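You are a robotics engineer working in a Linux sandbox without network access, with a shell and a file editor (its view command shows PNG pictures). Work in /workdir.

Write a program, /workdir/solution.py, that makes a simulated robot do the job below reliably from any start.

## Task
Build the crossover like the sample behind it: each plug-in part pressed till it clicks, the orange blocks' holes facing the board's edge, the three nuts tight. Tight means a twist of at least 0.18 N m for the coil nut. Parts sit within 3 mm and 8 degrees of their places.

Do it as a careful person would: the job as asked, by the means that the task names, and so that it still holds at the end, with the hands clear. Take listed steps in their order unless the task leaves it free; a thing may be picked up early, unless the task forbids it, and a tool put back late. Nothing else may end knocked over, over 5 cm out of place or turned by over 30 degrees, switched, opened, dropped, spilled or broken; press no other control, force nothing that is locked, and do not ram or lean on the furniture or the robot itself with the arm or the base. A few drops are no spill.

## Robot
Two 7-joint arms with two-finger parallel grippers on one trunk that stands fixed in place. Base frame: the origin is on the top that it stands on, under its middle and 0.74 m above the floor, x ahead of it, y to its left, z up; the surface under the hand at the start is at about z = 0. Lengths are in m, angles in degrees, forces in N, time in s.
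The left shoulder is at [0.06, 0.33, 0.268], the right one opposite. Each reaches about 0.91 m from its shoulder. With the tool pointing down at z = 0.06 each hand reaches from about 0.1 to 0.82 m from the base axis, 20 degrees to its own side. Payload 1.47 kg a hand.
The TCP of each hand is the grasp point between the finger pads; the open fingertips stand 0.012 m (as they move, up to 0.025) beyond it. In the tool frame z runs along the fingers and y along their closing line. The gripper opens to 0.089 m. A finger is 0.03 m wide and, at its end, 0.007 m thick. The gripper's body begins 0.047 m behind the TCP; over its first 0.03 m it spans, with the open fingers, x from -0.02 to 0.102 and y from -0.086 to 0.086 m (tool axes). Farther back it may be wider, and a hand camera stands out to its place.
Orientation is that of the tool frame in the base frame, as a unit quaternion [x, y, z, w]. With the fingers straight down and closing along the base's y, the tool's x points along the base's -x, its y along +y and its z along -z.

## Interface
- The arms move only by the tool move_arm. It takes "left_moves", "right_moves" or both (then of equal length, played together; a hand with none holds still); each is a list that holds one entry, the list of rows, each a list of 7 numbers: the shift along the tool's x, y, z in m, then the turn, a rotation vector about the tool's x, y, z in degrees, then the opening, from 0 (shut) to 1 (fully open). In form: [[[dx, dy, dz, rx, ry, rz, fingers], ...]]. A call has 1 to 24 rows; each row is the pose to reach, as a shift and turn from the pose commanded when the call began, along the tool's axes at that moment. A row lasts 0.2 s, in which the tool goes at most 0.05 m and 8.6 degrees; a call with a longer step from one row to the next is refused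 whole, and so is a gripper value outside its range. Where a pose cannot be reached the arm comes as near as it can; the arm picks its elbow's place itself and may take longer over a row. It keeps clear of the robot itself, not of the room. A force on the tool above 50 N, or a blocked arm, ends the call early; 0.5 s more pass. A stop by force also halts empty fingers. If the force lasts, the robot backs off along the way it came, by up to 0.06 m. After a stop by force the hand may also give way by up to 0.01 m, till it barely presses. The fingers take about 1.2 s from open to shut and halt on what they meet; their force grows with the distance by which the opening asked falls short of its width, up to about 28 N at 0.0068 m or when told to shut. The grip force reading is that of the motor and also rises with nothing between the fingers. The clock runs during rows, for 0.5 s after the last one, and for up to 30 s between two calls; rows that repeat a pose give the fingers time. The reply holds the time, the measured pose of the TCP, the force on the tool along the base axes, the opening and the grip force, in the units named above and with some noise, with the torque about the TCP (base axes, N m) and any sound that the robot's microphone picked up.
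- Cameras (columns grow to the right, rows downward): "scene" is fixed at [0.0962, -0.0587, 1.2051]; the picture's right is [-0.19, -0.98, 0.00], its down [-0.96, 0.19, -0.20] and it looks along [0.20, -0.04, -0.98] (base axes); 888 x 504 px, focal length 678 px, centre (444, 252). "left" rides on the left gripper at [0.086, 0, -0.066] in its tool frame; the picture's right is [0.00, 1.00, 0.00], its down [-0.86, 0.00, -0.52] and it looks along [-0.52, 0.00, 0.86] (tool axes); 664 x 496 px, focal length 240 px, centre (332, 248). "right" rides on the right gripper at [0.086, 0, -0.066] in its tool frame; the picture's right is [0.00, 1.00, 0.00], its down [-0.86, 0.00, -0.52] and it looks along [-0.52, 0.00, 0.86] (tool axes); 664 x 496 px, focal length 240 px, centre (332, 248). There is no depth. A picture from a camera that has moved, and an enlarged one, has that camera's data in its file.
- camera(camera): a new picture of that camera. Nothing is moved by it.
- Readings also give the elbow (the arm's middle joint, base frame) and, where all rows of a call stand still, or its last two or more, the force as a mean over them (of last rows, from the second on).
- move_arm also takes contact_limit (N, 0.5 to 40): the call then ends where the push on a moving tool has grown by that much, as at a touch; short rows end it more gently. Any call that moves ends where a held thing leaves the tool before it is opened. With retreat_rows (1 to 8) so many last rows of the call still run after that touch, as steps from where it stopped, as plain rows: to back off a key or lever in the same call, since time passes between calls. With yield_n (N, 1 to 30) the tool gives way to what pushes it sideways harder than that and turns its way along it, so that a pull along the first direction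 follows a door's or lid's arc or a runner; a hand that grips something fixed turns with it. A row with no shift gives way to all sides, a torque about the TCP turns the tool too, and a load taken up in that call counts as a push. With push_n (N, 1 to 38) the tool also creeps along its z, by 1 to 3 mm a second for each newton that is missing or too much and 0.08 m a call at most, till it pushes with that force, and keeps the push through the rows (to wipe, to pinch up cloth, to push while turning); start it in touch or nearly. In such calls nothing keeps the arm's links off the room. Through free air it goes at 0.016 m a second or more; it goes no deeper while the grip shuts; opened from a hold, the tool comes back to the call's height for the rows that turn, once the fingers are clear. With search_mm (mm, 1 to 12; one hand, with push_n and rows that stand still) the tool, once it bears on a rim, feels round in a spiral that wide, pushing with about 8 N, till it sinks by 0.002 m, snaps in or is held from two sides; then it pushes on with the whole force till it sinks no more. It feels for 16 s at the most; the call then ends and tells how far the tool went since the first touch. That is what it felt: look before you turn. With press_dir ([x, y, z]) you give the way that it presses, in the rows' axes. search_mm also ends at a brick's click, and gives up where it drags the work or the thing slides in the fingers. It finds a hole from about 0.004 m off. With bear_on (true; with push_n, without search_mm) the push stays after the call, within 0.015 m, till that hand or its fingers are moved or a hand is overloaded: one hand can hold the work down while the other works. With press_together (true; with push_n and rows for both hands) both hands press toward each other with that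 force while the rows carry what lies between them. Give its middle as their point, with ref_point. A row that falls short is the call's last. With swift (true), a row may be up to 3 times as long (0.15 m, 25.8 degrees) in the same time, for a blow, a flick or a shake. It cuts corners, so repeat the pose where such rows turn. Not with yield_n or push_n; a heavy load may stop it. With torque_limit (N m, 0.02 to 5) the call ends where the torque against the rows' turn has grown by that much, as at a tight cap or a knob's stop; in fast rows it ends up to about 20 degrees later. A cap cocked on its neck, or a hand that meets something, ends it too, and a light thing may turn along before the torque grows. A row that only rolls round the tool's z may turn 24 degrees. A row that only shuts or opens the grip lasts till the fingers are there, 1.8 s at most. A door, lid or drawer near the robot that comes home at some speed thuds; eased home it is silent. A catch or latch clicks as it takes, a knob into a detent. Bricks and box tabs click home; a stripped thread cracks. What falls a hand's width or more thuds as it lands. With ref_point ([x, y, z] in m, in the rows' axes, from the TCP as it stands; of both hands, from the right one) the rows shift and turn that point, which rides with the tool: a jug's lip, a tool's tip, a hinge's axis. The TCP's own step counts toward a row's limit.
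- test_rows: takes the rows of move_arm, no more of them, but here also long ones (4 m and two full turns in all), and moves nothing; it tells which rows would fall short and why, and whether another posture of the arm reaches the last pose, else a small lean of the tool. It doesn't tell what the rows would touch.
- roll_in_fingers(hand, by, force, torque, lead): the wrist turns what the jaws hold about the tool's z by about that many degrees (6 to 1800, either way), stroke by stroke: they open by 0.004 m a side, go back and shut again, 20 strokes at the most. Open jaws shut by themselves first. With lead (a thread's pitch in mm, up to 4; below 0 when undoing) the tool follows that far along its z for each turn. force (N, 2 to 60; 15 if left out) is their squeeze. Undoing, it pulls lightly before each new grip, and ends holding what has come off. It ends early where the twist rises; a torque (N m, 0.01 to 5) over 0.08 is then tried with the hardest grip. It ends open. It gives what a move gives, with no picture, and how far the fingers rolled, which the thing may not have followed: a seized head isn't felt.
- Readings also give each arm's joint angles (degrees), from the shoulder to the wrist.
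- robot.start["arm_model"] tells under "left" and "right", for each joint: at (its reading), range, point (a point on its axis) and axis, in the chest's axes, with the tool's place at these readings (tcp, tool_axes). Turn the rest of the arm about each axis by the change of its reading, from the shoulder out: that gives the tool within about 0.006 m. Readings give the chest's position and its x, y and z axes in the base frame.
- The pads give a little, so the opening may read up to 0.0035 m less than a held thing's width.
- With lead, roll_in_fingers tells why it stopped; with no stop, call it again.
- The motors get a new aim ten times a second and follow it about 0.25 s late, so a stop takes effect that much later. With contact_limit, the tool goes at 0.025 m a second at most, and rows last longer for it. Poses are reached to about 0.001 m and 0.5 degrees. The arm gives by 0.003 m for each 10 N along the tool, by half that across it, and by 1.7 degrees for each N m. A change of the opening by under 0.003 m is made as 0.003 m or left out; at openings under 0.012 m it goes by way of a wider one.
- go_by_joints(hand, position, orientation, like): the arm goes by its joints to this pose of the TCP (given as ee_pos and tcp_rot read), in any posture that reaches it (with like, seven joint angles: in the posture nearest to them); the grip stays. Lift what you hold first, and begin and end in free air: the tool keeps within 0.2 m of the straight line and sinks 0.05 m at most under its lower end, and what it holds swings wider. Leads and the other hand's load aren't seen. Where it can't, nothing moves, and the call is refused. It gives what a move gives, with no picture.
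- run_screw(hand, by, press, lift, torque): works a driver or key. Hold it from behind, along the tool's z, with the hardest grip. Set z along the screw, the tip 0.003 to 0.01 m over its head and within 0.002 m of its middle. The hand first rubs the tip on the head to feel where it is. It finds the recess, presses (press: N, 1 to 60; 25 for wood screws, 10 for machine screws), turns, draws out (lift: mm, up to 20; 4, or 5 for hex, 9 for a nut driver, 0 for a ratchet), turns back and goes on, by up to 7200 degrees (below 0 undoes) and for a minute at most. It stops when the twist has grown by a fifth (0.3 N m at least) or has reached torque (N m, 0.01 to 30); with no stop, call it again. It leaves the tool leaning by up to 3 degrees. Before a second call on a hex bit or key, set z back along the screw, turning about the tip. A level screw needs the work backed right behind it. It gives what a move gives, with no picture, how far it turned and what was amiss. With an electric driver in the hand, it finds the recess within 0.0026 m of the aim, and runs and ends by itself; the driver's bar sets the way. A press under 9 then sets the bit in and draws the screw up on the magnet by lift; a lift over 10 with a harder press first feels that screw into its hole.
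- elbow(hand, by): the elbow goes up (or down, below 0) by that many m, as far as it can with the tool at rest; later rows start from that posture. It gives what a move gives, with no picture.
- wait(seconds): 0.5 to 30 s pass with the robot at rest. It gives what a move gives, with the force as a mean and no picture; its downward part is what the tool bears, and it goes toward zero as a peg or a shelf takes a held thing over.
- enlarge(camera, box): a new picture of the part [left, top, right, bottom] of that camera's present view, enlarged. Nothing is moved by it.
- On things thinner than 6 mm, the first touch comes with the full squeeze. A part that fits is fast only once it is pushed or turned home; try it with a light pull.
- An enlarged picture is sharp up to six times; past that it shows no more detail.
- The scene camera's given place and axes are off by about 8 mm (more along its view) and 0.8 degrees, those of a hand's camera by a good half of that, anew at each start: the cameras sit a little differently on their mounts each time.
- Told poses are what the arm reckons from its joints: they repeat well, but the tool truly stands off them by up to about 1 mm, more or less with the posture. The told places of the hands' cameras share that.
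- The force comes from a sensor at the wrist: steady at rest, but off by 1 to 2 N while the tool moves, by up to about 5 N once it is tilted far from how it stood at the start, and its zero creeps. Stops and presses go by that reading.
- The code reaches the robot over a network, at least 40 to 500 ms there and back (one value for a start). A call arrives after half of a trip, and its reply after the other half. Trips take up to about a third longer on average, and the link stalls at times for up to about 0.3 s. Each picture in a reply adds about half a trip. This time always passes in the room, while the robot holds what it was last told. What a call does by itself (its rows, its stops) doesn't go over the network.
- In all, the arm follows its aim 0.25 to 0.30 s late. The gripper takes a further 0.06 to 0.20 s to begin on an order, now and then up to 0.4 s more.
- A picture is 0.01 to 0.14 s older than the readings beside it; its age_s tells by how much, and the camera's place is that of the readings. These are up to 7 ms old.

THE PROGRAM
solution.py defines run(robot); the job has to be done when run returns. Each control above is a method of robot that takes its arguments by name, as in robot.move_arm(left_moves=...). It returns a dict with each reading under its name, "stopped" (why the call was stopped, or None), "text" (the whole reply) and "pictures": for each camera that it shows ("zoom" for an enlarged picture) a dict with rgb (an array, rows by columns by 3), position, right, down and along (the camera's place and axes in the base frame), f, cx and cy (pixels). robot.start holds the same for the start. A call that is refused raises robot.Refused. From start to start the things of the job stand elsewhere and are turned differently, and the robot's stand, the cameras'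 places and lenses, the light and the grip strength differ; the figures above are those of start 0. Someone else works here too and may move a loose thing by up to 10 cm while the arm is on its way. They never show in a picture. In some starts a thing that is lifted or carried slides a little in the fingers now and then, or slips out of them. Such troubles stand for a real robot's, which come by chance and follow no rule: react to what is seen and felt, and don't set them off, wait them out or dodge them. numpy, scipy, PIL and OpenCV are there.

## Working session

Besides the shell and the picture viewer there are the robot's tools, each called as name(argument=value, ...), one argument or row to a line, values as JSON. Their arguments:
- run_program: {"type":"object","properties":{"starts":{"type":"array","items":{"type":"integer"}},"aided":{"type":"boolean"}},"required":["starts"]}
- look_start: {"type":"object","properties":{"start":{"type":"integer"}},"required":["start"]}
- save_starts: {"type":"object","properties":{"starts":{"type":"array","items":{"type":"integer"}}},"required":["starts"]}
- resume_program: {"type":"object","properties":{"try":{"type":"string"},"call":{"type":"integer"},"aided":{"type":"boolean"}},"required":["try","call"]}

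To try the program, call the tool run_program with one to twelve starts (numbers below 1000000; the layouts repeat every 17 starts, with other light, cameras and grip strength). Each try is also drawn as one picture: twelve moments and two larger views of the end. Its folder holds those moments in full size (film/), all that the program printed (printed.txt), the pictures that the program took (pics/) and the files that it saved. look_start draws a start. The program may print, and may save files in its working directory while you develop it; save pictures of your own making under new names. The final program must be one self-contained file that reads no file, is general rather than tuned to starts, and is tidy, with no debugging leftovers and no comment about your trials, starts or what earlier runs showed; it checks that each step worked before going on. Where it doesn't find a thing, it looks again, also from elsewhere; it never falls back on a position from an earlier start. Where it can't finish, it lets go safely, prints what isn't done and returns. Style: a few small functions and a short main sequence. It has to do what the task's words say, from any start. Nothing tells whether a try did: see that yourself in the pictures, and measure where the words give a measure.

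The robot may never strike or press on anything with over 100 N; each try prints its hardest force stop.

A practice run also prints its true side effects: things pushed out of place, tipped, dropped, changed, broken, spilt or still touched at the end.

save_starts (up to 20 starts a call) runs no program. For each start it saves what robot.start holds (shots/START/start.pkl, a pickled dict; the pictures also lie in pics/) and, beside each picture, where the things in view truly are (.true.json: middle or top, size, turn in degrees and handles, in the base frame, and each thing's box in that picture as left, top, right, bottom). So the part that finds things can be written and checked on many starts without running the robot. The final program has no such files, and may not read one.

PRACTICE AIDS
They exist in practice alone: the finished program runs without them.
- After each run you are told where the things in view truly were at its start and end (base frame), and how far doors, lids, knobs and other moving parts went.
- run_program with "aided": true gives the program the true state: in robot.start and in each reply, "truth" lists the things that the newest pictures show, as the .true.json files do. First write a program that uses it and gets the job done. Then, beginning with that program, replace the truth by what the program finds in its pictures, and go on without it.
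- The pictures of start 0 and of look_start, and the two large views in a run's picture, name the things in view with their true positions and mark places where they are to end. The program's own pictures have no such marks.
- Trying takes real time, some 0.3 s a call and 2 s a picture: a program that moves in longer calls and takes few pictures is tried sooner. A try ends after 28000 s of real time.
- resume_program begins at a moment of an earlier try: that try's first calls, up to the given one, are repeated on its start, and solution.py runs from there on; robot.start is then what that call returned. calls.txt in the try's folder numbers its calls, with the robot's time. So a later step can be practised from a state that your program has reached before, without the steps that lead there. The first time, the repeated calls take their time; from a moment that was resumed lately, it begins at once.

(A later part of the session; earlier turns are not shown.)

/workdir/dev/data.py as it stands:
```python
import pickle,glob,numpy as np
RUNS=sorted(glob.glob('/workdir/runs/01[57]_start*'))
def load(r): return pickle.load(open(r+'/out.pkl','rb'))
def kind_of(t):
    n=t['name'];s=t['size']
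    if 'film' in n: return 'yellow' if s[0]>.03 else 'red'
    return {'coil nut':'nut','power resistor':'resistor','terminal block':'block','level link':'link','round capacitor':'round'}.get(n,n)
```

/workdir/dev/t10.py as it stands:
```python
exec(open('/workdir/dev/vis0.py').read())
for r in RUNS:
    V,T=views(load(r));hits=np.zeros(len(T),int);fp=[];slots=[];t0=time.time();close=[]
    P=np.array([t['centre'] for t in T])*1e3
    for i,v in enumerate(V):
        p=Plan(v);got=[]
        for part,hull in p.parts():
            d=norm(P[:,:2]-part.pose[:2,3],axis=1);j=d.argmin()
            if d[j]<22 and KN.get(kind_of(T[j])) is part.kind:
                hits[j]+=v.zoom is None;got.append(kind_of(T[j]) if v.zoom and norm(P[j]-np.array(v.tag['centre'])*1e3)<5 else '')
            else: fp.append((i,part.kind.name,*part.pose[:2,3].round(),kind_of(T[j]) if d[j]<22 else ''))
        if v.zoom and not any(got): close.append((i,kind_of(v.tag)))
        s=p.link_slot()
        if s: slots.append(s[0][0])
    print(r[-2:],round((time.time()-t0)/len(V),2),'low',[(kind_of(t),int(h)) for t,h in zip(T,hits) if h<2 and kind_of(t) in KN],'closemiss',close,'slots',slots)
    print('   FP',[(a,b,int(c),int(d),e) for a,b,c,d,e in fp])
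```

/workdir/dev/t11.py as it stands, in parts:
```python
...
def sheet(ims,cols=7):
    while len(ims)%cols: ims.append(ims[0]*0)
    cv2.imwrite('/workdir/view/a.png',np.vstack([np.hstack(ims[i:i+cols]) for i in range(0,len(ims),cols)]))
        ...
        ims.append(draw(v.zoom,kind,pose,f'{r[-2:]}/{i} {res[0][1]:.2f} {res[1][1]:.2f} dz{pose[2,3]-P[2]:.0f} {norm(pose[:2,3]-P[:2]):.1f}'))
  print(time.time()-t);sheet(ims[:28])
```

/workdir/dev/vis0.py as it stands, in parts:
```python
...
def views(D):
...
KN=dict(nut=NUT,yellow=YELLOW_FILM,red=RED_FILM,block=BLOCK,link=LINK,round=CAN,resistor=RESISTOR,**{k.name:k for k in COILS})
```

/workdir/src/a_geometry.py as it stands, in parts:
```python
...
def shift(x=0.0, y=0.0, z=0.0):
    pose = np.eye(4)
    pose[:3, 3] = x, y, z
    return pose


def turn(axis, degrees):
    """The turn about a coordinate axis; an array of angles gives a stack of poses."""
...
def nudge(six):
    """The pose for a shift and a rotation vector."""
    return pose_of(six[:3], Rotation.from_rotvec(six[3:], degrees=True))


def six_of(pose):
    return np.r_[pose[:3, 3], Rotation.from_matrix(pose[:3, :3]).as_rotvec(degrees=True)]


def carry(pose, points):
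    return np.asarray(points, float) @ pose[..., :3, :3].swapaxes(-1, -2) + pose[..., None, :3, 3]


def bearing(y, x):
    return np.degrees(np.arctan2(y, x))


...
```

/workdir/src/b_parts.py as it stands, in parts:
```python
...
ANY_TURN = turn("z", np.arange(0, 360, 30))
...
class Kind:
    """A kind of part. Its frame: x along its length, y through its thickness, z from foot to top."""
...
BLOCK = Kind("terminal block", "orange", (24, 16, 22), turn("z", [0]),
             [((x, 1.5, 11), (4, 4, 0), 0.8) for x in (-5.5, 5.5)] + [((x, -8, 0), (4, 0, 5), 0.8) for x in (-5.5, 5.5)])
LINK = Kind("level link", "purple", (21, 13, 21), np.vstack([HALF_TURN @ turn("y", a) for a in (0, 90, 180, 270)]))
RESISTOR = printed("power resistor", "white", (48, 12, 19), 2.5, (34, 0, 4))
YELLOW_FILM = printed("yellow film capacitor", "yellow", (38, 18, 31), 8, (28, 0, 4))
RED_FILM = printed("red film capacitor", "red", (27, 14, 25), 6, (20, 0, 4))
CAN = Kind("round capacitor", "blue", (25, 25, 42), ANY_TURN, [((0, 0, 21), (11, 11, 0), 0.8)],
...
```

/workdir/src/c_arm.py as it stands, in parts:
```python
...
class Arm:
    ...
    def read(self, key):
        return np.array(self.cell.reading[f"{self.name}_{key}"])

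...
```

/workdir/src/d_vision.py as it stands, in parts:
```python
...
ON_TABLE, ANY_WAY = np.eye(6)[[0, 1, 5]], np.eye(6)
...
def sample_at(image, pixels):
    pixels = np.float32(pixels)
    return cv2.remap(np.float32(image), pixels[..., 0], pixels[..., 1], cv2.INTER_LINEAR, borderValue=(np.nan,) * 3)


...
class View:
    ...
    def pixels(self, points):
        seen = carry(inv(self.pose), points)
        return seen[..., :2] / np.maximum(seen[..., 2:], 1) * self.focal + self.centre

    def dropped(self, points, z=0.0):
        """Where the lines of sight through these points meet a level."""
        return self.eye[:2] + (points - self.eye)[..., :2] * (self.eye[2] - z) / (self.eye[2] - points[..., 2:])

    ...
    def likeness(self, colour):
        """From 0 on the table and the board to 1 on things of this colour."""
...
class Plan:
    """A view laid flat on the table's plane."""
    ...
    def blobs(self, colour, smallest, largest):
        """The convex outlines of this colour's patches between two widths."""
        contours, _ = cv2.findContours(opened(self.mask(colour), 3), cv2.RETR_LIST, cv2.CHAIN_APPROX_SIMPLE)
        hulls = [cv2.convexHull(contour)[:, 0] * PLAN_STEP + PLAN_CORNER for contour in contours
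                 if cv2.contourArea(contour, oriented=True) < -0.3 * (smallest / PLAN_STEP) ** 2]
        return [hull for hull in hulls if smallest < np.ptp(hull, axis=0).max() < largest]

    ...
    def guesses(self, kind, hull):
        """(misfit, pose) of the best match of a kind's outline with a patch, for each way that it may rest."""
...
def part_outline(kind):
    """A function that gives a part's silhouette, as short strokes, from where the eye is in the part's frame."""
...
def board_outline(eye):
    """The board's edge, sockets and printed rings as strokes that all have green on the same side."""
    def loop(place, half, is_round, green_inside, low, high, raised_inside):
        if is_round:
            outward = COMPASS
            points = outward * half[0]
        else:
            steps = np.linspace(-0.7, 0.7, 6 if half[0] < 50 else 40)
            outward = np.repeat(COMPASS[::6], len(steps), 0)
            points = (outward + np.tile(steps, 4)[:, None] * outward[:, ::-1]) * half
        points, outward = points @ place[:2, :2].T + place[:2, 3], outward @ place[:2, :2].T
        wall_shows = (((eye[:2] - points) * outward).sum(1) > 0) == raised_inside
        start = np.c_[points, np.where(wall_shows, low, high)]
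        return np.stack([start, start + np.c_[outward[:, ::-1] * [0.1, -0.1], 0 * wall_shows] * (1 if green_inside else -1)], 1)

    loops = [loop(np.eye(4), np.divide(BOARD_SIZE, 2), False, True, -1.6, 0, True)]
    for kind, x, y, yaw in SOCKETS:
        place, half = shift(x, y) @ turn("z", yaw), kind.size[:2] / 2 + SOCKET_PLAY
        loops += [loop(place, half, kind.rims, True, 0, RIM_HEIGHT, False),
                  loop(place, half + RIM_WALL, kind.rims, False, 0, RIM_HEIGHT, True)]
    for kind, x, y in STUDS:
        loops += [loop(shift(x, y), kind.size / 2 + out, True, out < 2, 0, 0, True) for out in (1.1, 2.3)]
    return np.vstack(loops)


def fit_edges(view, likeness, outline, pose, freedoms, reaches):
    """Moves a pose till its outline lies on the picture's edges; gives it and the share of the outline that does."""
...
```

View /workdir/view/a.png

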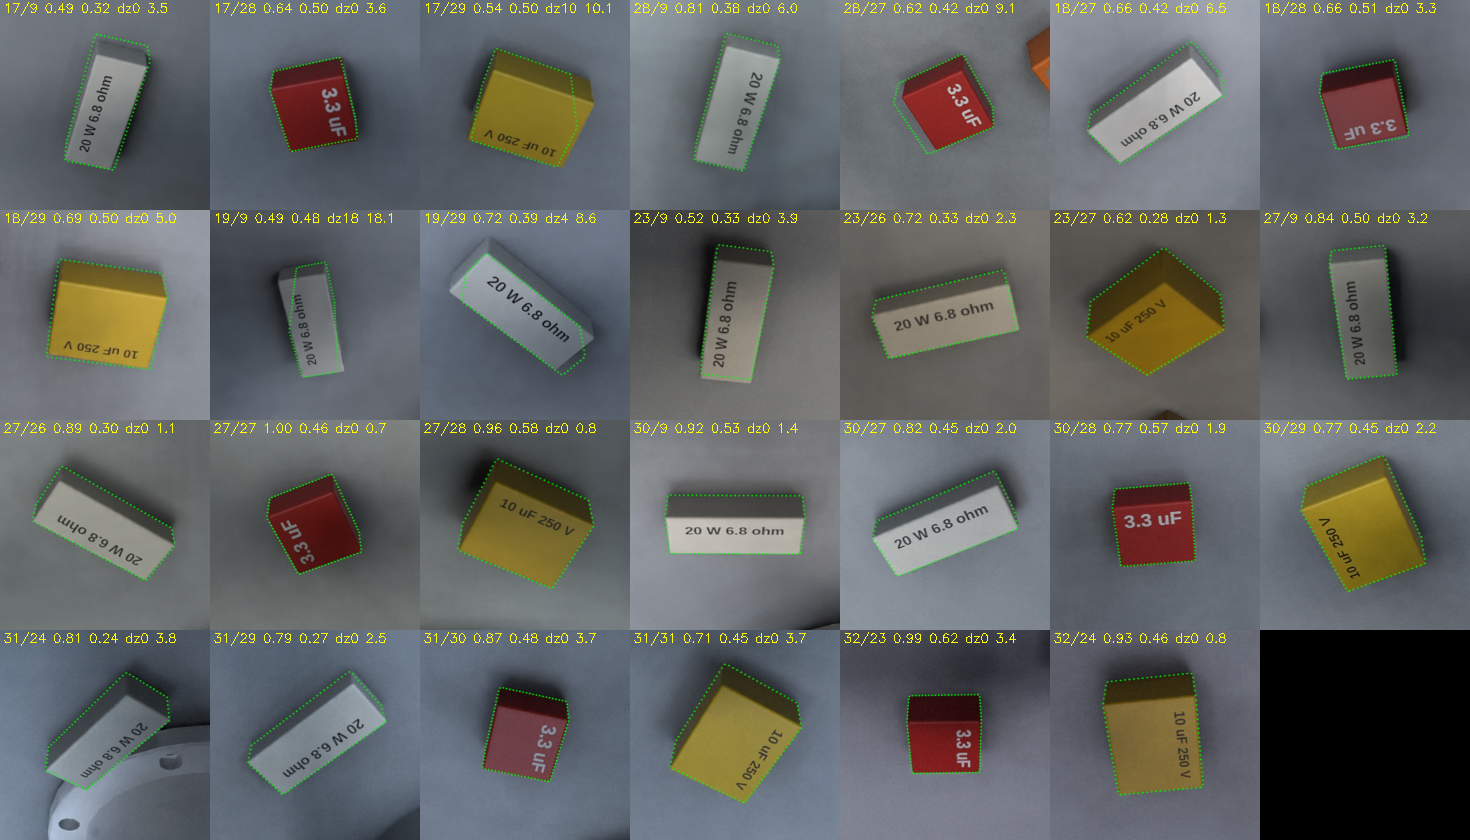

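```bash
cd /workdir; cat >> src/d_vision.py <<'E'
def find_board(plan):
    """The board's pose from a picture that shows most of it, or None."""
    view, fits = plan.view, []
    for hull in plan.blobs("green", 150, 420):
        middle, sides, angle = cv2.minAreaRect(np.float32(view.dropped(np.c_[hull, 0 * hull[:, 0]], BOARD_TOP)))
        if abs(np.sort(sides)[::-1] - BOARD_SIZE).max() < 25:
            for yaw in angle + 90 * (sides[1] > sides[0]) + np.array([0, 180]):
                guess = shift(*middle, BOARD_TOP) @ turn("z", yaw)
                fits.append(fit_edges(view, view.likeness("green"), board_outline, guess, ANY_WAY, (10, 5, 2.5, 1.5)))
    return fits
E
cat > dev/t12.py <<'E'
exec(open('/workdir/dev/vis0.py').read())
for r in RUNS:
    V,T=views(load(r));b=[t for t in T if 'board' in t['name']][0];o=[]
    for i,v in enumerate(V):
        if v.tag not in('over','board'): continue
        f=sorted(find_board(Plan(v)),key=lambda f:-f[1])
        o.append('%d:%s'%(i,'-' if not f else '%.2f/%.2f/%d'%(f[0][1],f[1][1],(bearing(f[0][0][1,0],f[0][0][0,0])-b['turn']+180)%360-180)))
    print(r[-2:],' '.join(o))
E
python -c "
import json;print(json.load(open('/workdir/shots/0/pics/000_scene.true.json'))['things'][:2])"; python dev/t12.py
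```

```text
[{'name': 'crossover board', 'centre': [0.253, -0.121, 0.026], 'size': [0.3, 0.19, 0.052], 'yaw': -89.0, 'tilt': 0, 'foot_top_z': [0.0, 0.052], 'box': [373, 230, 560, 368]}, {'name': 'large coil', 'centre': [0.107, -0.129, 0.016], 'size': [0.058, 0.058, 0.032], 'yaw': -177.0, 'tilt': 0, 'foot_top_z': [0.0, 0.032], 'box': [469, 362, 504, 397]}]Traceback (most recent call last):
  File "/workdir/dev/t12.py", line 7, in <module>
    o.append('%d:%s'%(i,'-' if not f else '%.2f/%.2f/%d'%(f[0][1],f[1][1],(bearing(f[0][0][1,0],f[0][0][0,0])-b['turn']+180)%360-180)))
                                                                                                              ~^^^^^^^^
KeyError: 'turn'
```

```bash
cd /workdir; sed -i "s/b\['turn'\]/b['yaw']/" dev/t12.py; time python dev/t12.py
```

```text
17 0:0.61/0.25/0 1:0.75/0.19/0 2:0.71/0.20/0 3:0.73/0.20/0 4:0.72/0.20/0 15:0.34/0.20/0 16:0.69/0.21/0 17:0.64/0.21/0 18:0.59/0.19/0 19:0.56/0.20/0
28 0:0.60/0.24/0 1:0.68/0.19/0 2:0.71/0.21/0 3:0.65/0.19/0 4:0.61/0.20/0 14:0.47/0.20/0 15:0.72/0.20/0 16:0.71/0.20/0 17:0.72/0.19/0 18:0.74/0.20/0
18 0:0.61/0.23/0 1:0.74/0.19/0 2:0.74/0.21/0 3:0.70/0.20/0 4:0.73/0.20/0 15:0.47/0.25/0 16:0.71/0.22/0 17:0.68/0.21/0 18:0.67/0.18/0 19:0.66/0.20/0
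19 0:0.60/0.24/0 1:0.68/0.19/0 2:0.64/0.20/0 3:0.70/0.19/0 4:0.71/0.20/0 16:0.57/0.24/0 17:0.76/0.19/0 18:0.76/0.21/0 19:0.75/0.19/0 20:0.73/0.21/0
23 0:0.60/0.24/0 1:0.71/0.21/0 2:0.68/0.18/0 3:0.71/0.19/0 4:0.63/0.18/0 14:0.47/0.22/0 15:0.67/0.21/0 16:0.64/0.19/0 17:0.67/0.18/0 18:0.68/0.20/0
27 0:0.52/0.24/0 1:0.68/0.20/0 2:0.73/0.20/0 3:0.70/0.19/0 4:0.62/0.21/0 15:0.58/0.23/0 16:0.72/0.20/0 17:0.70/0.19/0 18:0.66/0.19/0 19:0.67/0.20/0
30 0:0.63/0.24/0 1:0.73/0.20/0 2:0.70/0.20/0 3:0.70/0.20/0 4:0.72/0.20/0 15:0.59/0.25/0 16:0.75/0.19/0 17:0.74/0.21/0 18:0.75/0.19/0 19:0.76/0.21/0
31 0:0.58/0.24/0 1:0.72/0.18/0 2:0.74/0.21/0 3:0.72/0.19/0 4:0.72/0.20/0 15:0.51/0.25/0 16:0.72/0.21/0 17:0.68/0.21/0 18:0.69/0.18/0 19:0.67/0.21/0
32 0:0.43/0.21/0 1:0.72/0.20/0 2:0.69/0.21/0 3:0.68/0.17/0 4:0.65/0.19/0 12:0.74/0.20/0 13:0.69/0.20/0 14:0.67/0.19/0 15:0.67/0.20/0
real	0m32.567s
user	0m33.811s
sys	0m1.128s
```

```bash
cd /workdir; cat > dev/t13.py <<'E'
exec(open('/workdir/dev/vis0.py').read())
V,T=views(load(RUNS[6]));v=V[17]
pose,sc=max(find_board(Plan(v)),key=lambda f:f[1])
S=4;a=cv2.resize(np.ascontiguousarray(v.raw[...,::-1]),None,fx=S,fy=S,interpolation=cv2.INTER_CUBIC)
a=np.uint8(255*(a/255)**0.6)
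px=(v.pixels(carry(pose,board_outline((inv(pose)@v.pose)[:3,3])[:,0]))+.5)*S-.5
for p in px: cv2.circle(a,tuple(np.int32(p*16)),20,(0,0,255),-1,cv2.LINE_AA,4)
lo,hi=np.maximum(px.min(0)-20,0).astype(int),(px.max(0)+20).astype(int)
cv2.imwrite('view/a.png',a[lo[1]:hi[1],lo[0]:hi[0]]);print(hi-lo)
E
python dev/t13.py
```

```text
[1054 1401]
```

View /workdir/view/a.png

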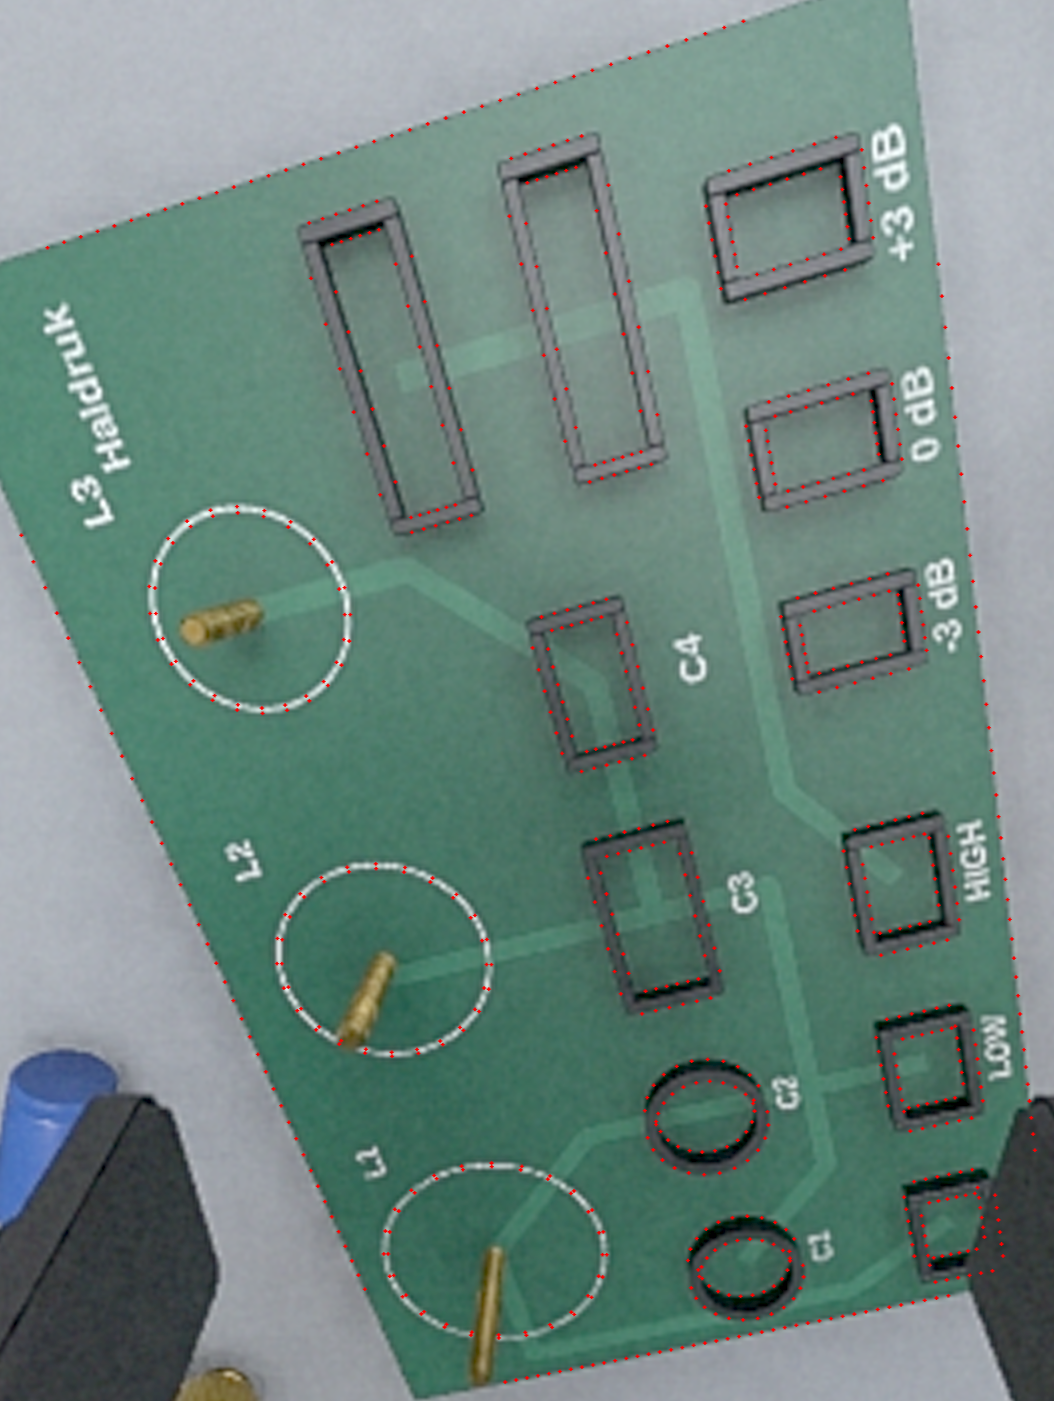

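```bash
cd /workdir; cat > dev/t14.py <<'E'
exec(open('/workdir/dev/vis0.py').read())
S=[]
for r in RUNS[::2]:
    V,T=views(load(r))
    for v in [v for v in V if v.tag=='board'][::2]:
        S.append((v,v.likeness('green'),max(find_board(Plan(v)),key=lambda f:f[1])[0]))
def ev(): return np.mean([fit_edges(v,l,board_outline,p,ANY_WAY,(1.5,1.2))[1] for v,l,p in S])
for name,vals in (('RIM_HEIGHT',(4,4.5,5,5.5,6)),('RIM_WALL',(2.2,2.4,2.6,2.8,3,3.2)),('SOCKET_PLAY',(0,.2,.4,.6,.8,1)),('RIM_HEIGHT',(4,4.5,5,5.5,6)),('RIM_WALL',(2.2,2.4,2.6,2.8,3,3.2))):
    sc=[]
    for x in vals: globals()[name]=x;sc.append(ev())
    globals()[name]=vals[np.argmax(sc)];print(name,vals,np.round(sc,3).tolist())
E
time python dev/t14.py
```

```text
RIM_HEIGHT (4, 4.5, 5, 5.5, 6) [0.643, 0.671, 0.692, 0.704, 0.705]
RIM_WALL (2.2, 2.4, 2.6, 2.8, 3, 3.2) [0.679, 0.701, 0.705, 0.691, 0.661, 0.622]
SOCKET_PLAY (0, 0.2, 0.4, 0.6, 0.8, 1) [0.595, 0.658, 0.697, 0.705, 0.679, 0.626]
RIM_HEIGHT (4, 4.5, 5, 5.5, 6) [0.643, 0.671, 0.692, 0.704, 0.705]
RIM_WALL (2.2, 2.4, 2.6, 2.8, 3, 3.2) [0.679, 0.701, 0.705, 0.691, 0.661, 0.622]
real	0m26.830s
user	0m27.195s
sys	0m0.633s
```

```bash
cd /workdir; cat > dev/t15.py <<'E'
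exec(open('/workdir/dev/vis0.py').read())
import collections
R=collections.defaultdict(list)
lab=['edge']*160
for kind,x,y,yaw in SOCKETS: lab+=[f'{kind.colour}{x},{y} in']*24+[f'{kind.colour}{x},{y} out']*24
for kind,x,y in STUDS: lab+=[f'ring{x} in']*24+[f'ring{x} out']*24
rows=[]
for r in RUNS:
    V,T=views(load(r))
    for v in [v for v in V if v.tag=='board'][::2]:
        pose=max(find_board(Plan(v)),key=lambda f:f[1])[0];like=v.likeness('green')
        st=board_outline((inv(pose)@v.pose)[:3,3]);s,e=v.pixels(carry(pose,st)).swapaxes(0,1)
        n=(e-s)[:,::-1]*[1,-1]/norm(e-s,axis=1,keepdims=True);steps=np.arange(-3,3.01,.25)
        pr=sample_at(like,s[:,None]+n[:,None]*steps[:,None]);f=np.nan_to_num(pr[:,:-6]-pr[:,6:]);w=np.maximum(f-.6*f.max(1,keepdims=True),0)
        off=w@steps[3:-3]/(w.sum(1)+1e-9);ok=f.max(1)>.2
        d=st[:,1]-st[:,0];nb=np.c_[d[:,1],-d[:,0],0*d[:,0]]*10
        k=((v.pixels(carry(pose,st[:,0]+nb))-s)*n).sum(1)
        for i in np.where(ok)[0]: rows.append((lab[i],st[i,0,2],off[i]/abs(k[i]),*(nb[i,:2]*np.sign(k[i])),off[i]))
L=np.array([r[0] for r in rows]);A=np.array([r[1:] for r in rows])
for l in dict.fromkeys(lab):
    a=A[(L==l)];a=a[abs(a[:,1])<2];hi=a[:,0]>3
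    X=np.c_[a[:,2:4],~hi,hi];c=np.linalg.lstsq(X,a[:,1],rcond=None)[0]
    print(l.ljust(20),len(a),'dx dy low high',c,'sd %.2f'%(a[:,1]-X@c).std())
E
time python dev/t15.py
```

```text
edge                 5345 dx dy low high [ 0.04  0.12 -0.15  0.  ] sd 0.29
orange-122,-70 in    568 dx dy low high [ 0.03 -0.05  0.16  0.11] sd 0.34
orange-122,-70 out   710 dx dy low high [ 0.01 -0.13  0.25  0.16] sd 0.39
orange-70,-70 in     573 dx dy low high [-0.18 -0.09  0.16  0.13] sd 0.29
orange-70,-70 out    791 dx dy low high [ 0.05 -0.14  0.22  0.04] sd 0.30
orange-18,-70 in     435 dx dy low high [-0.08 -0.1   0.06  0.04] sd 0.38
orange-18,-70 out    700 dx dy low high [ 0.05 -0.19  0.01 -0.05] sd 0.30
purple42,-68 in      368 dx dy low high [ 0.09 -0.02  0.17 -0.  ] sd 0.33
purple42,-68 out     690 dx dy low high [-0.03  0.1  -0.03 -0.15] sd 0.32
purple80,-68 in      398 dx dy low high [ 0.25 -0.19  0.12  0.3 ] sd 0.24
purple80,-68 out     707 dx dy low high [-0.02  0.12  0.12 -0.03] sd 0.35
purple118,-68 in     412 dx dy low high [ 0.15 -0.12  0.19  0.3 ] sd 0.26
purple118,-68 out    701 dx dy low high [ 0.01 -0.09  0.21  0.17] sd 0.35
white112,10 in       520 dx dy low high [0.18 0.05 0.41 0.03] sd 0.26
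white112,10 out      718 dx dy low high [0.01 0.05 0.4  0.1 ] sd 0.29
white112,-28 in      564 dx dy low high [0.13 0.02 0.31 0.08] sd 0.21
white112,-28 out     759 dx dy low high [ 0.04 -0.01  0.3   0.19] sd 0.28
red45,-12 in         386 dx dy low high [ 0.16  0.06  0.22 -0.17] sd 0.30
red45,-12 out        754 dx dy low high [-0.01  0.02  0.22 -0.01] sd 0.24
yellow-12,-12 in     484 dx dy low high [-0.03 -0.    0.14 -0.09] sd 0.26
yellow-12,-12 out    763 dx dy low high [ 0.07  0.05  0.11 -0.04] sd 0.27
blue-122,-12 in      759 dx dy low high [-0.25  0.02 -0.23 -0.23] sd 0.40
blue-122,-12 out     781 dx dy low high [ 0.02  0.04  0.3  -0.07] sd 0.25
blue-70,-12 in       737 dx dy low high [-0.13  0.01 -0.11 -0.34] sd 0.32
blue-70,-12 out      809 dx dy low high [-0.02  0.03  0.17 -0.15] sd 0.22
ring-102 in          589 dx dy low high [-0.19  0.23 -0.91  0.  ] sd 0.32
ring-102 out         597 dx dy low high [-0.02 -0.01 -1.04  0.  ] sd 0.32
ring-8 in            447 dx dy low high [ 0.2   0.06 -1.04  0.  ] sd 0.28
ring-8 out           486 dx dy low high [ 0.16  0.04 -1.08  0.  ] sd 0.40
ring78 in            465 dx dy low high [ 0.36  0.1  -1.05  0.  ] sd 0.32
ring78 out           510 dx dy low high [ 0.09 -0.05 -0.98  0.  ] sd 0.43
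real	0m19.450s
user	0m20.286s
sys	0m0.809s
```

```bash
cd /workdir; python - <<'E'
s=open('src/d_vision.py').read()
s=s.replace("for out in (1.1, 2.3)]","for out in (0.6, 2.8)]")
s=s[:s.index('def find_board')]+'''def find_board(plan):
    """The board's pose from a picture that shows most of it, or None."""
    view, fits = plan.view, []
    for hull in plan.blobs("green", 150, 420):
        middle, sides, angle = cv2.minAreaRect(np.float32(view.dropped(np.c_[hull, 0 * hull[:, 0]], BOARD_TOP)))
        if abs(np.sort(sides)[::-1] - BOARD_SIZE).max() < 25:
            for yaw in angle + 90 * (sides[1] > sides[0]) + np.array([0, 180]):
                guess = shift(*middle, BOARD_TOP) @ turn("z", yaw)
                fits.append(fit_edges(view, view.likeness("green"), board_outline, guess, ANY_WAY, (10, 5, 2.5, 1.5)))
    fits.sort(key=lambda fit: -fit[1])
    return fits[0][0] if fits and fits[0][1] > max(0.3, 1.4 * fits[1][1]) else None


def levelled(pose, z):
    return shift(*pose[:2, 3], z) @ turn("z", bearing(pose[1, 0], pose[0, 0]))


def calibrate(arm, sightings):
    """Corrects the camera's mount so that its (view, board pose) sightings agree; gives the board's pose."""
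    points = np.array([(x, y, 0) for x in (-110, 0, 110) for y in (-70, 70)])
    seen = [view.pixels(carry(pose, points)) for view, pose in sightings]
    start = levelled(sightings[-1][1], BOARD_TOP)

    def misses(guess):
        arm.mount, board = nudge(guess[:6]), start @ nudge(guess[6:] @ ON_TABLE)
        off = [view.pixels(carry(board, points)) - pixels for (view, _), pixels in zip(sightings, seen)]
        return np.r_[np.ravel(off), guess[:6] * [0.3, 0.3, 0.3, 3, 3, 3]]

    best = least_squares(misses, np.zeros(9), loss="soft_l1").x
    arm.mount = nudge(best[:6])
    return start @ nudge(best[6:] @ ON_TABLE)
'''
open('src/d_vision.py','w').write(s)
E
cat >> dev/vis0.py <<'E'
def calibrated(r):
    import os
    V,T=views(load(r));f=r+'/mount.pkl'
    arms=list({v.arm.name:v.arm for v in V}.values())
    if not os.path.exists(f):
        M={}
        for arm in arms:
            S=[(v,find_board(Plan(v))) for v in V if v.arm is arm and v.tag=='board'];B=calibrate(arm,S);M[arm.name]=arm.mount
            b=[t for t in T if 'board' in t['name']][0]
            print(r[-2:],arm.name,six_of(arm.mount),'board err',B[:2,3]-np.array(b['centre'][:2])*1e3,'scatter',np.round([norm(find_board(Plan(v))[:3,3]-B[:3,3]) for v,_ in S],1))
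        pickle.dump(M,open(f,'wb'))
    M=pickle.load(open(f,'rb'))
    for arm in arms: arm.mount=M[arm.name]
    return V,T
E
sed -i 's/V,T=views(load(r))/V,T=calibrated(r)/' dev/t11.py dev/t10.py; python dev/t11.py resistor,yellow,red
```

```text
17 left [ -0.29  -3.7  -12.53   0.06  -0.08  -0.03] board err [ 1.25 -0.09] scatter [0.4 0.2 0.1 0.1]
17 right [ 2.82  0.02  6.75 -0.46  0.12  0.01] board err [0.24 0.72] scatter [0.3 0.2 0.2 0.2]
28 left [ 0.72  4.76  1.6   0.04 -0.   -0.01] board err [ 0.38 -0.27] scatter [0.3 0.1 0.2 0.2]
28 right [ 6.72  2.15 -7.9  -0.44  0.04 -0.03] board err [-0.26 -0.38] scatter [0.2 0.3 0.2 0.1]
18 left [-6.07  2.54  4.91 -0.08 -0.03  0.04] board err [-0.8  0.6] scatter [0.3 0.2 0.2 0.4]
18 right [-1.51  2.91 -2.98 -0.33 -0.12 -0.02] board err [-0.72 -1.09] scatter [0.2 0.2 0.2 0.2]
19 left [ 3.85  1.72 -5.37 -0.54  0.19  0.03] board err [0.12 0.31] scatter [0.3 0.1 0.1 0.3]
19 right [-2.62 -4.17 13.23 -0.09 -0.29 -0.05] board err [ 0.2  -0.03] scatter [0.1 0.2 0.  0.2]
23 left [-1.92 -0.12  7.75 -0.34 -0.02  0.02] board err [-0.58 -0.84] scatter [0.1 0.1 0.3 0.2]
23 right [ 1.2   0.17  4.1  -0.12 -0.1  -0.05] board err [0.56 0.56] scatter [0.2 0.3 0.1 0.2]
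27 left [ 0.02  0.94  2.46 -0.2  -0.12 -0.05] board err [ 1.74 -1.76] scatter [1.1 0.4 0.2 1. ]
27 right [ 0.26 -0.21 -0.63 -0.11  0.04  0.01] board err [0.42 0.14] scatter [0.5 0.2 0.2 0.3]
30 left [ 0.83 -0.15 -0.9  -0.07 -0.1  -0.05] board err [-0.89  0.62] scatter [0.3 0.3 0.  0.4]
30 right [-0.23 -0.49  2.88 -0.19  0.12  0.05] board err [-0.81 -1.42] scatter [0.3 0.4 0.3 0.3]
31 left [-3.81 -5.08  1.03  0.11 -0.02  0.03] board err [0.74 1.21] scatter [0.2 0.2 0.2 0.1]
31 right [ 2.64  0.05  3.83 -0.06  0.18  0.03] board err [-0.4   0.06] scatter [0.3 0.3 0.4 0.2]
32 left [ 0.66 -1.25 -5.18 -0.04 -0.23 -0.09] board err [0.5  0.17] scatter [0.2 0.3 0.2 0.1]
32 right [-0.37  0.29  1.09 -0.3  -0.08 -0.02] board err [-0.39 -0.28] scatter [0.2 0.2 0.5 0.2]
0.08881521224975586
```

View /workdir/view/a.png

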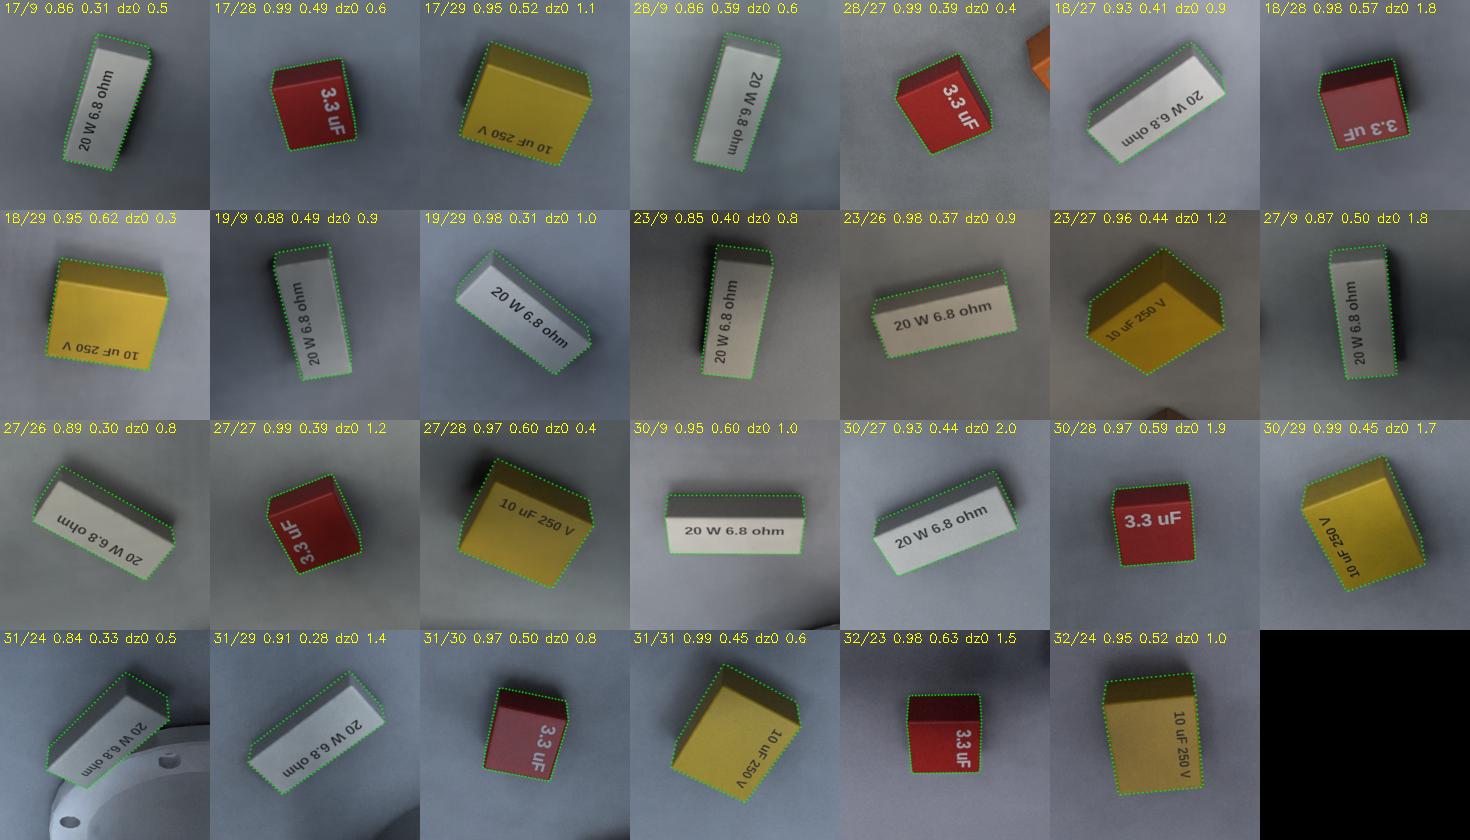

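```bash
cd /workdir; sed -i 's/sheet(ims\[:28\])/sheet(ims[::max(1,-(-len(ims)\/\/28))][:28])/' dev/t11.py; python dev/t11.py block,link,round; cp view/a.png view/b.png;  python dev/t11.py "nut,large coil,small coil,medium coil"
```

```text
0.0888071060180664
18 13 far blob
0.08954238891601562
```

View /workdir/view/b.png

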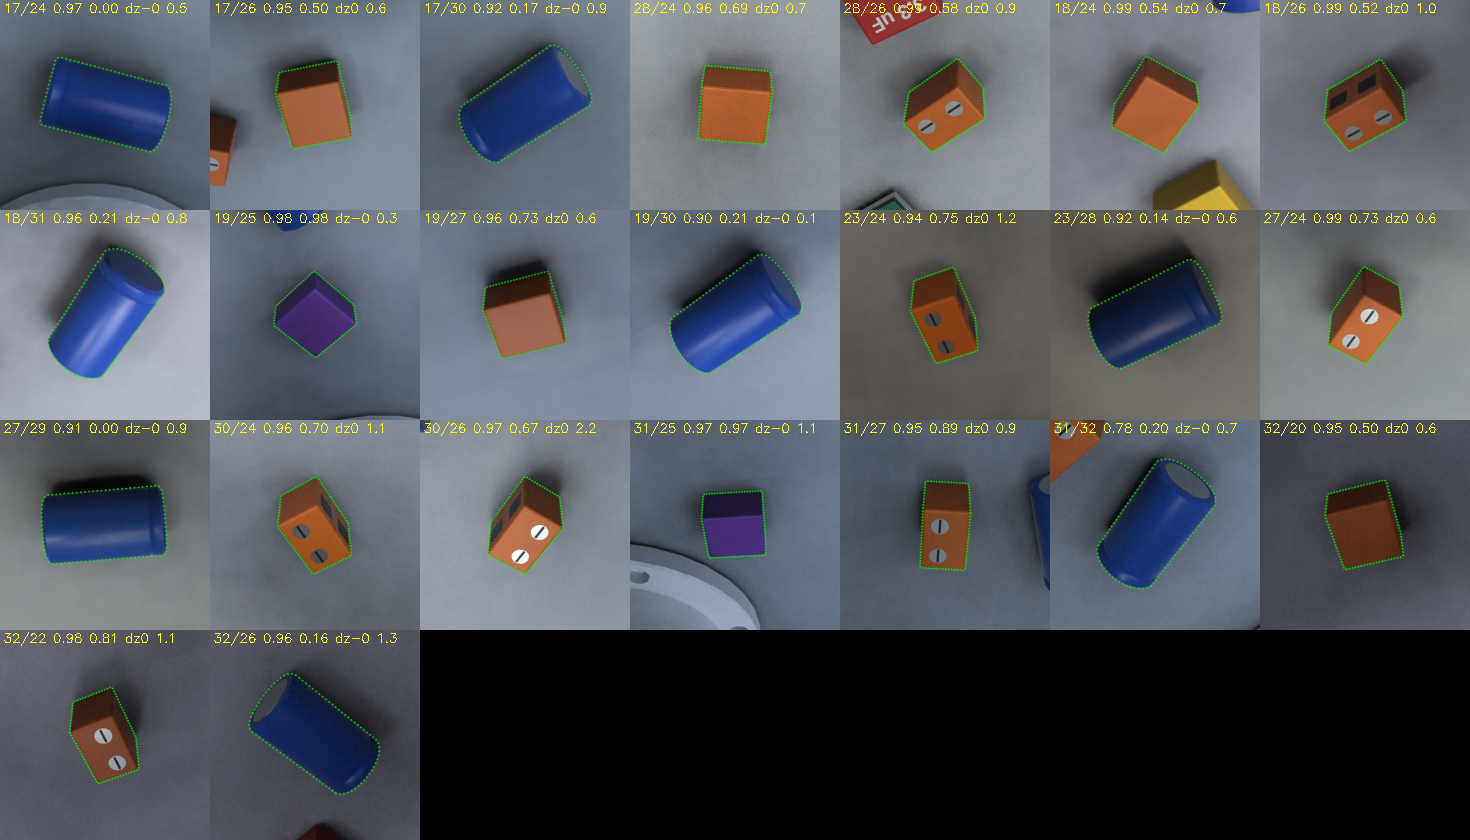

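View /workdir/view/a.png

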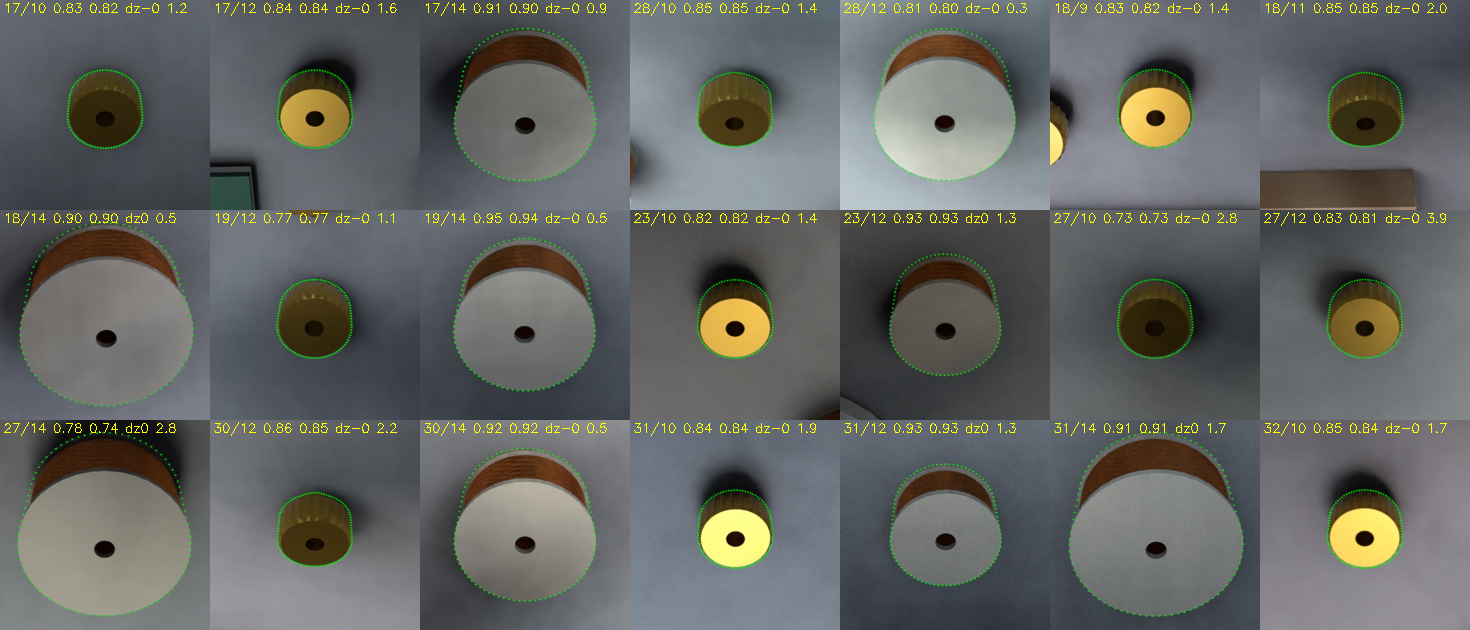

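```bash
cd /workdir; cat > dev/t16.py <<'E'
exec(open('/workdir/dev/t11.py').read().split("if __name__")[0])
import itertools
F=[]
for r in RUNS:
    V,T=calibrated(r)
    for i,v in enumerate(V):
        if not v.zoom or kind_of(v.tag) not in KN: continue
        kind=KN[kind_of(v.tag)];P=np.array(v.tag['centre'])*1e3;p=Plan(v)
        hull=min(p.blobs(kind.colour,12,130),key=lambda h:norm(h.mean(0)-P[:2]))
        if norm(hull.mean(0)-P[:2])>40: continue
        like=v.zoom.likeness(kind.colour);res=[]
        for mis,pose in p.guesses(kind,hull):
            for yaw in (0,90):
                q=shift(*pose[:3,3])@turn('z',yaw)@shift(*-pose[:3,3])@pose
                res.append(fit_edges(v.zoom,like,part_outline(kind),q,ON_TABLE,(5,2.5,1.2)))
        res.sort(key=lambda r:-r[1]);F.append((r,i,kind_of(v.tag),res,P))
pickle.dump(F,open('/workdir/dev/fits.pkl','wb'))
E
python dev/t16.py; cat > dev/t17.py <<'E'
exec(open('/workdir/dev/t11.py').read().split("if __name__")[0])
F=pickle.load(open('/workdir/dev/fits.pkl','rb'));C={}
def vw(r,i):
    if r not in C: C[r]=calibrated(r)[0]
    return C[r][i].zoom
def face(v,kind,pose,ax,sg):
    u,w=[a for a in range(3) if a!=ax];g=(np.arange(260)-129.5)/5
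    P=np.zeros((260,260,3));P[...,ax]=sg*kind.size[ax]/2;P[...,u]=g[None];P[...,w]=-g[:,None]
    a=np.nan_to_num(sample_at(v.raw,v.pixels(carry(pose,P))));a=np.ascontiguousarray(np.uint8(255*np.clip(a/np.percentile(a,99),0,1)**.7)[...,::-1])
    for k in range(-5,6):
        for m in range(-5,6): cv2.circle(a,(130+25*k,130+25*m),2 if k==0 or m==0 else 1,(0,255,0),-1)
    return a
if __name__=='__main__':
  ims=[]
  for (run,i,ax) in ((18,26,1),(18,26,2),(30,24,1),(30,24,2),(28,26,2),(30,9,1),(27,26,1),(30,28,1),(27,28,1),(31,32,2)):
    r,_,k,res,P=[f for f in F if f[0].endswith(str(run)) and f[1]==i][0];v=vw(r,i);pose=res[0][0];e=(inv(pose)@v.pose)[:3,3]
    ims.append(face(v,KN[k],pose,ax,np.sign(e[ax])))
  sheet(ims,5)
E
python dev/t17.py
```

```text
(no output)
```

View /workdir/view/a.png

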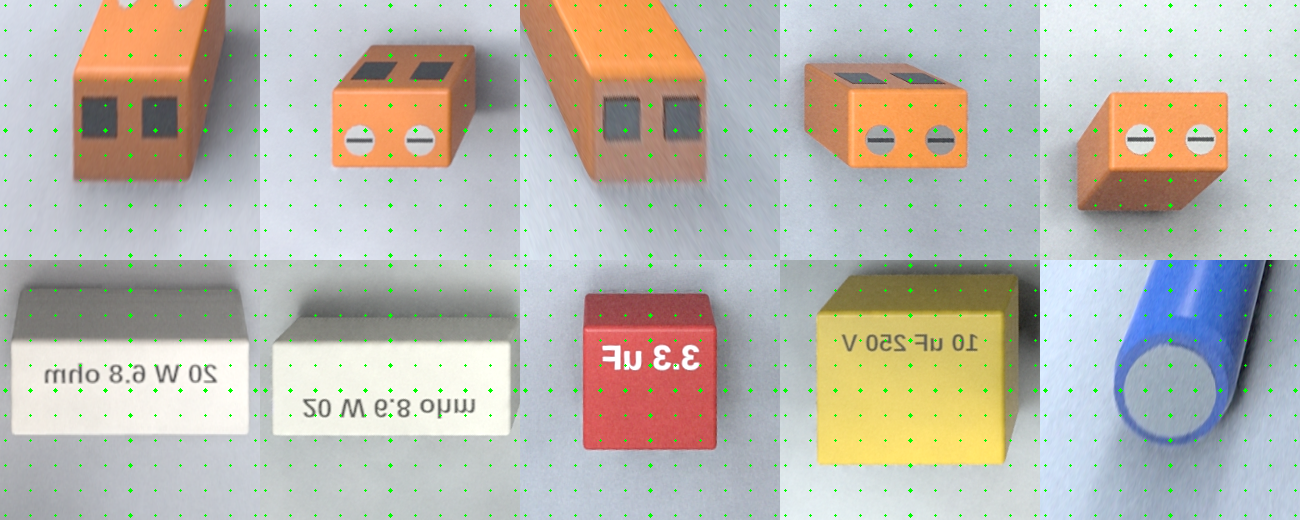

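```bash
cd /workdir; python - <<'E'
s=open('src/b_parts.py').read()
s=s.replace('''[((x, 1.5, 11), (4, 4, 0), 0.8) for x in (-5.5, 5.5)] + [((x, -8, 0), (4, 0, 5), 0.8) for x in (-5.5, 5.5)])''','''[((x, 2.5, 11), (3.5, 3, 0), 0.8) for x in (-6, 6)] + [((x, -8, 2.7), (4, 0, 5), 0.8) for x in (-6, 6)])''')
s=s.replace('(48, 12, 19), 2.5, (34, 0, 4))','(48, 12, 19), 3.3, (34, 0, 3.5))').replace('(38, 18, 31), 8, (28, 0, 4))','(38, 18, 31), 9.7, (27, 0, 3.5))').replace('(27, 14, 25), 6, (20, 0, 4))','(27, 14, 25), 6.6, (20, 0, 4.5))')
open('src/b_parts.py','w').write(s)
E
cat > dev/t18.py <<'E'
exec(open('/workdir/dev/t17.py').read().split("if __name__=='__main__':\n  ims")[0])
N=[(vw(r,i),res[0][0],P) for r,i,k,res,P in F if k=='nut' and not r.endswith('27')];N=[(v,v.likeness('yellow'),p,P) for v,p,P in N]
def ev(rims):
    k=Kind('n','yellow',(26,26,17),ANY_TURN,rims=rims);o=[]
    for v,l,p,P in N:
        q,s=fit_edges(v,l,part_outline(k),p,ON_TABLE[:2],(2,1.2));d=(v.eye-P)[:2];d/=norm(d);o.append((s,(q[:2,3]-P[:2])@d))
    o=np.array(o);print(rims,'score %.3f bias %.2f sd %.2f'%(o[:,0].mean(),o[:,1].mean(),o[:,1].std()))
for R in(13,12.5,12):
  for rl,zl in((8,-2.5),(8,-5.5),(8,-8.4)):
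    ev([(rl,-8.5),(R,zl),(R,8.5)])
for k0 in ('large coil','medium coil','small coil','round','block','resistor','red','yellow','link'):
    o=[]
    for r,i,k,res,P in F:
        if k==k0 and not r.endswith('27'): v=vw(r,i);d=(v.eye-P)[:2];d/=norm(d);o.append((res[0][0][:2,3]-P[:2])@d)
    print(k0,len(o),'%.2f %.2f'%(np.mean(o),np.std(o)))
E
python dev/t18.py
```

```text
[(8, -8.5), (13, -2.5), (13, 8.5)] score 0.721 bias 1.08 sd 0.81
[(8, -8.5), (13, -5.5), (13, 8.5)] score 0.565 bias 1.21 sd 0.79
[(8, -8.5), (13, -8.4), (13, 8.5)] score 0.545 bias 1.30 sd 0.80
[(8, -8.5), (12.5, -2.5), (12.5, 8.5)] score 0.782 bias 0.79 sd 0.82
[(8, -8.5), (12.5, -5.5), (12.5, 8.5)] score 0.589 bias 0.49 sd 0.79
[(8, -8.5), (12.5, -8.4), (12.5, 8.5)] score 0.526 bias 0.67 sd 0.80
[(8, -8.5), (12, -2.5), (12, 8.5)] score 0.487 bias 0.49 sd 0.86
[(8, -8.5), (12, -5.5), (12, 8.5)] score 0.617 bias 0.02 sd 0.77
[(8, -8.5), (12, -8.4), (12, 8.5)] score 0.446 bias -0.01 sd 0.80
large coil 6 -0.19 0.49
medium coil 6 0.32 0.82
small coil 5 -0.45 0.78
round 15 0.27 0.60
block 23 0.10 0.69
resistor 11 0.03 0.79
red 6 0.14 1.05
yellow 6 -0.32 0.96
link 4 0.15 0.41
```

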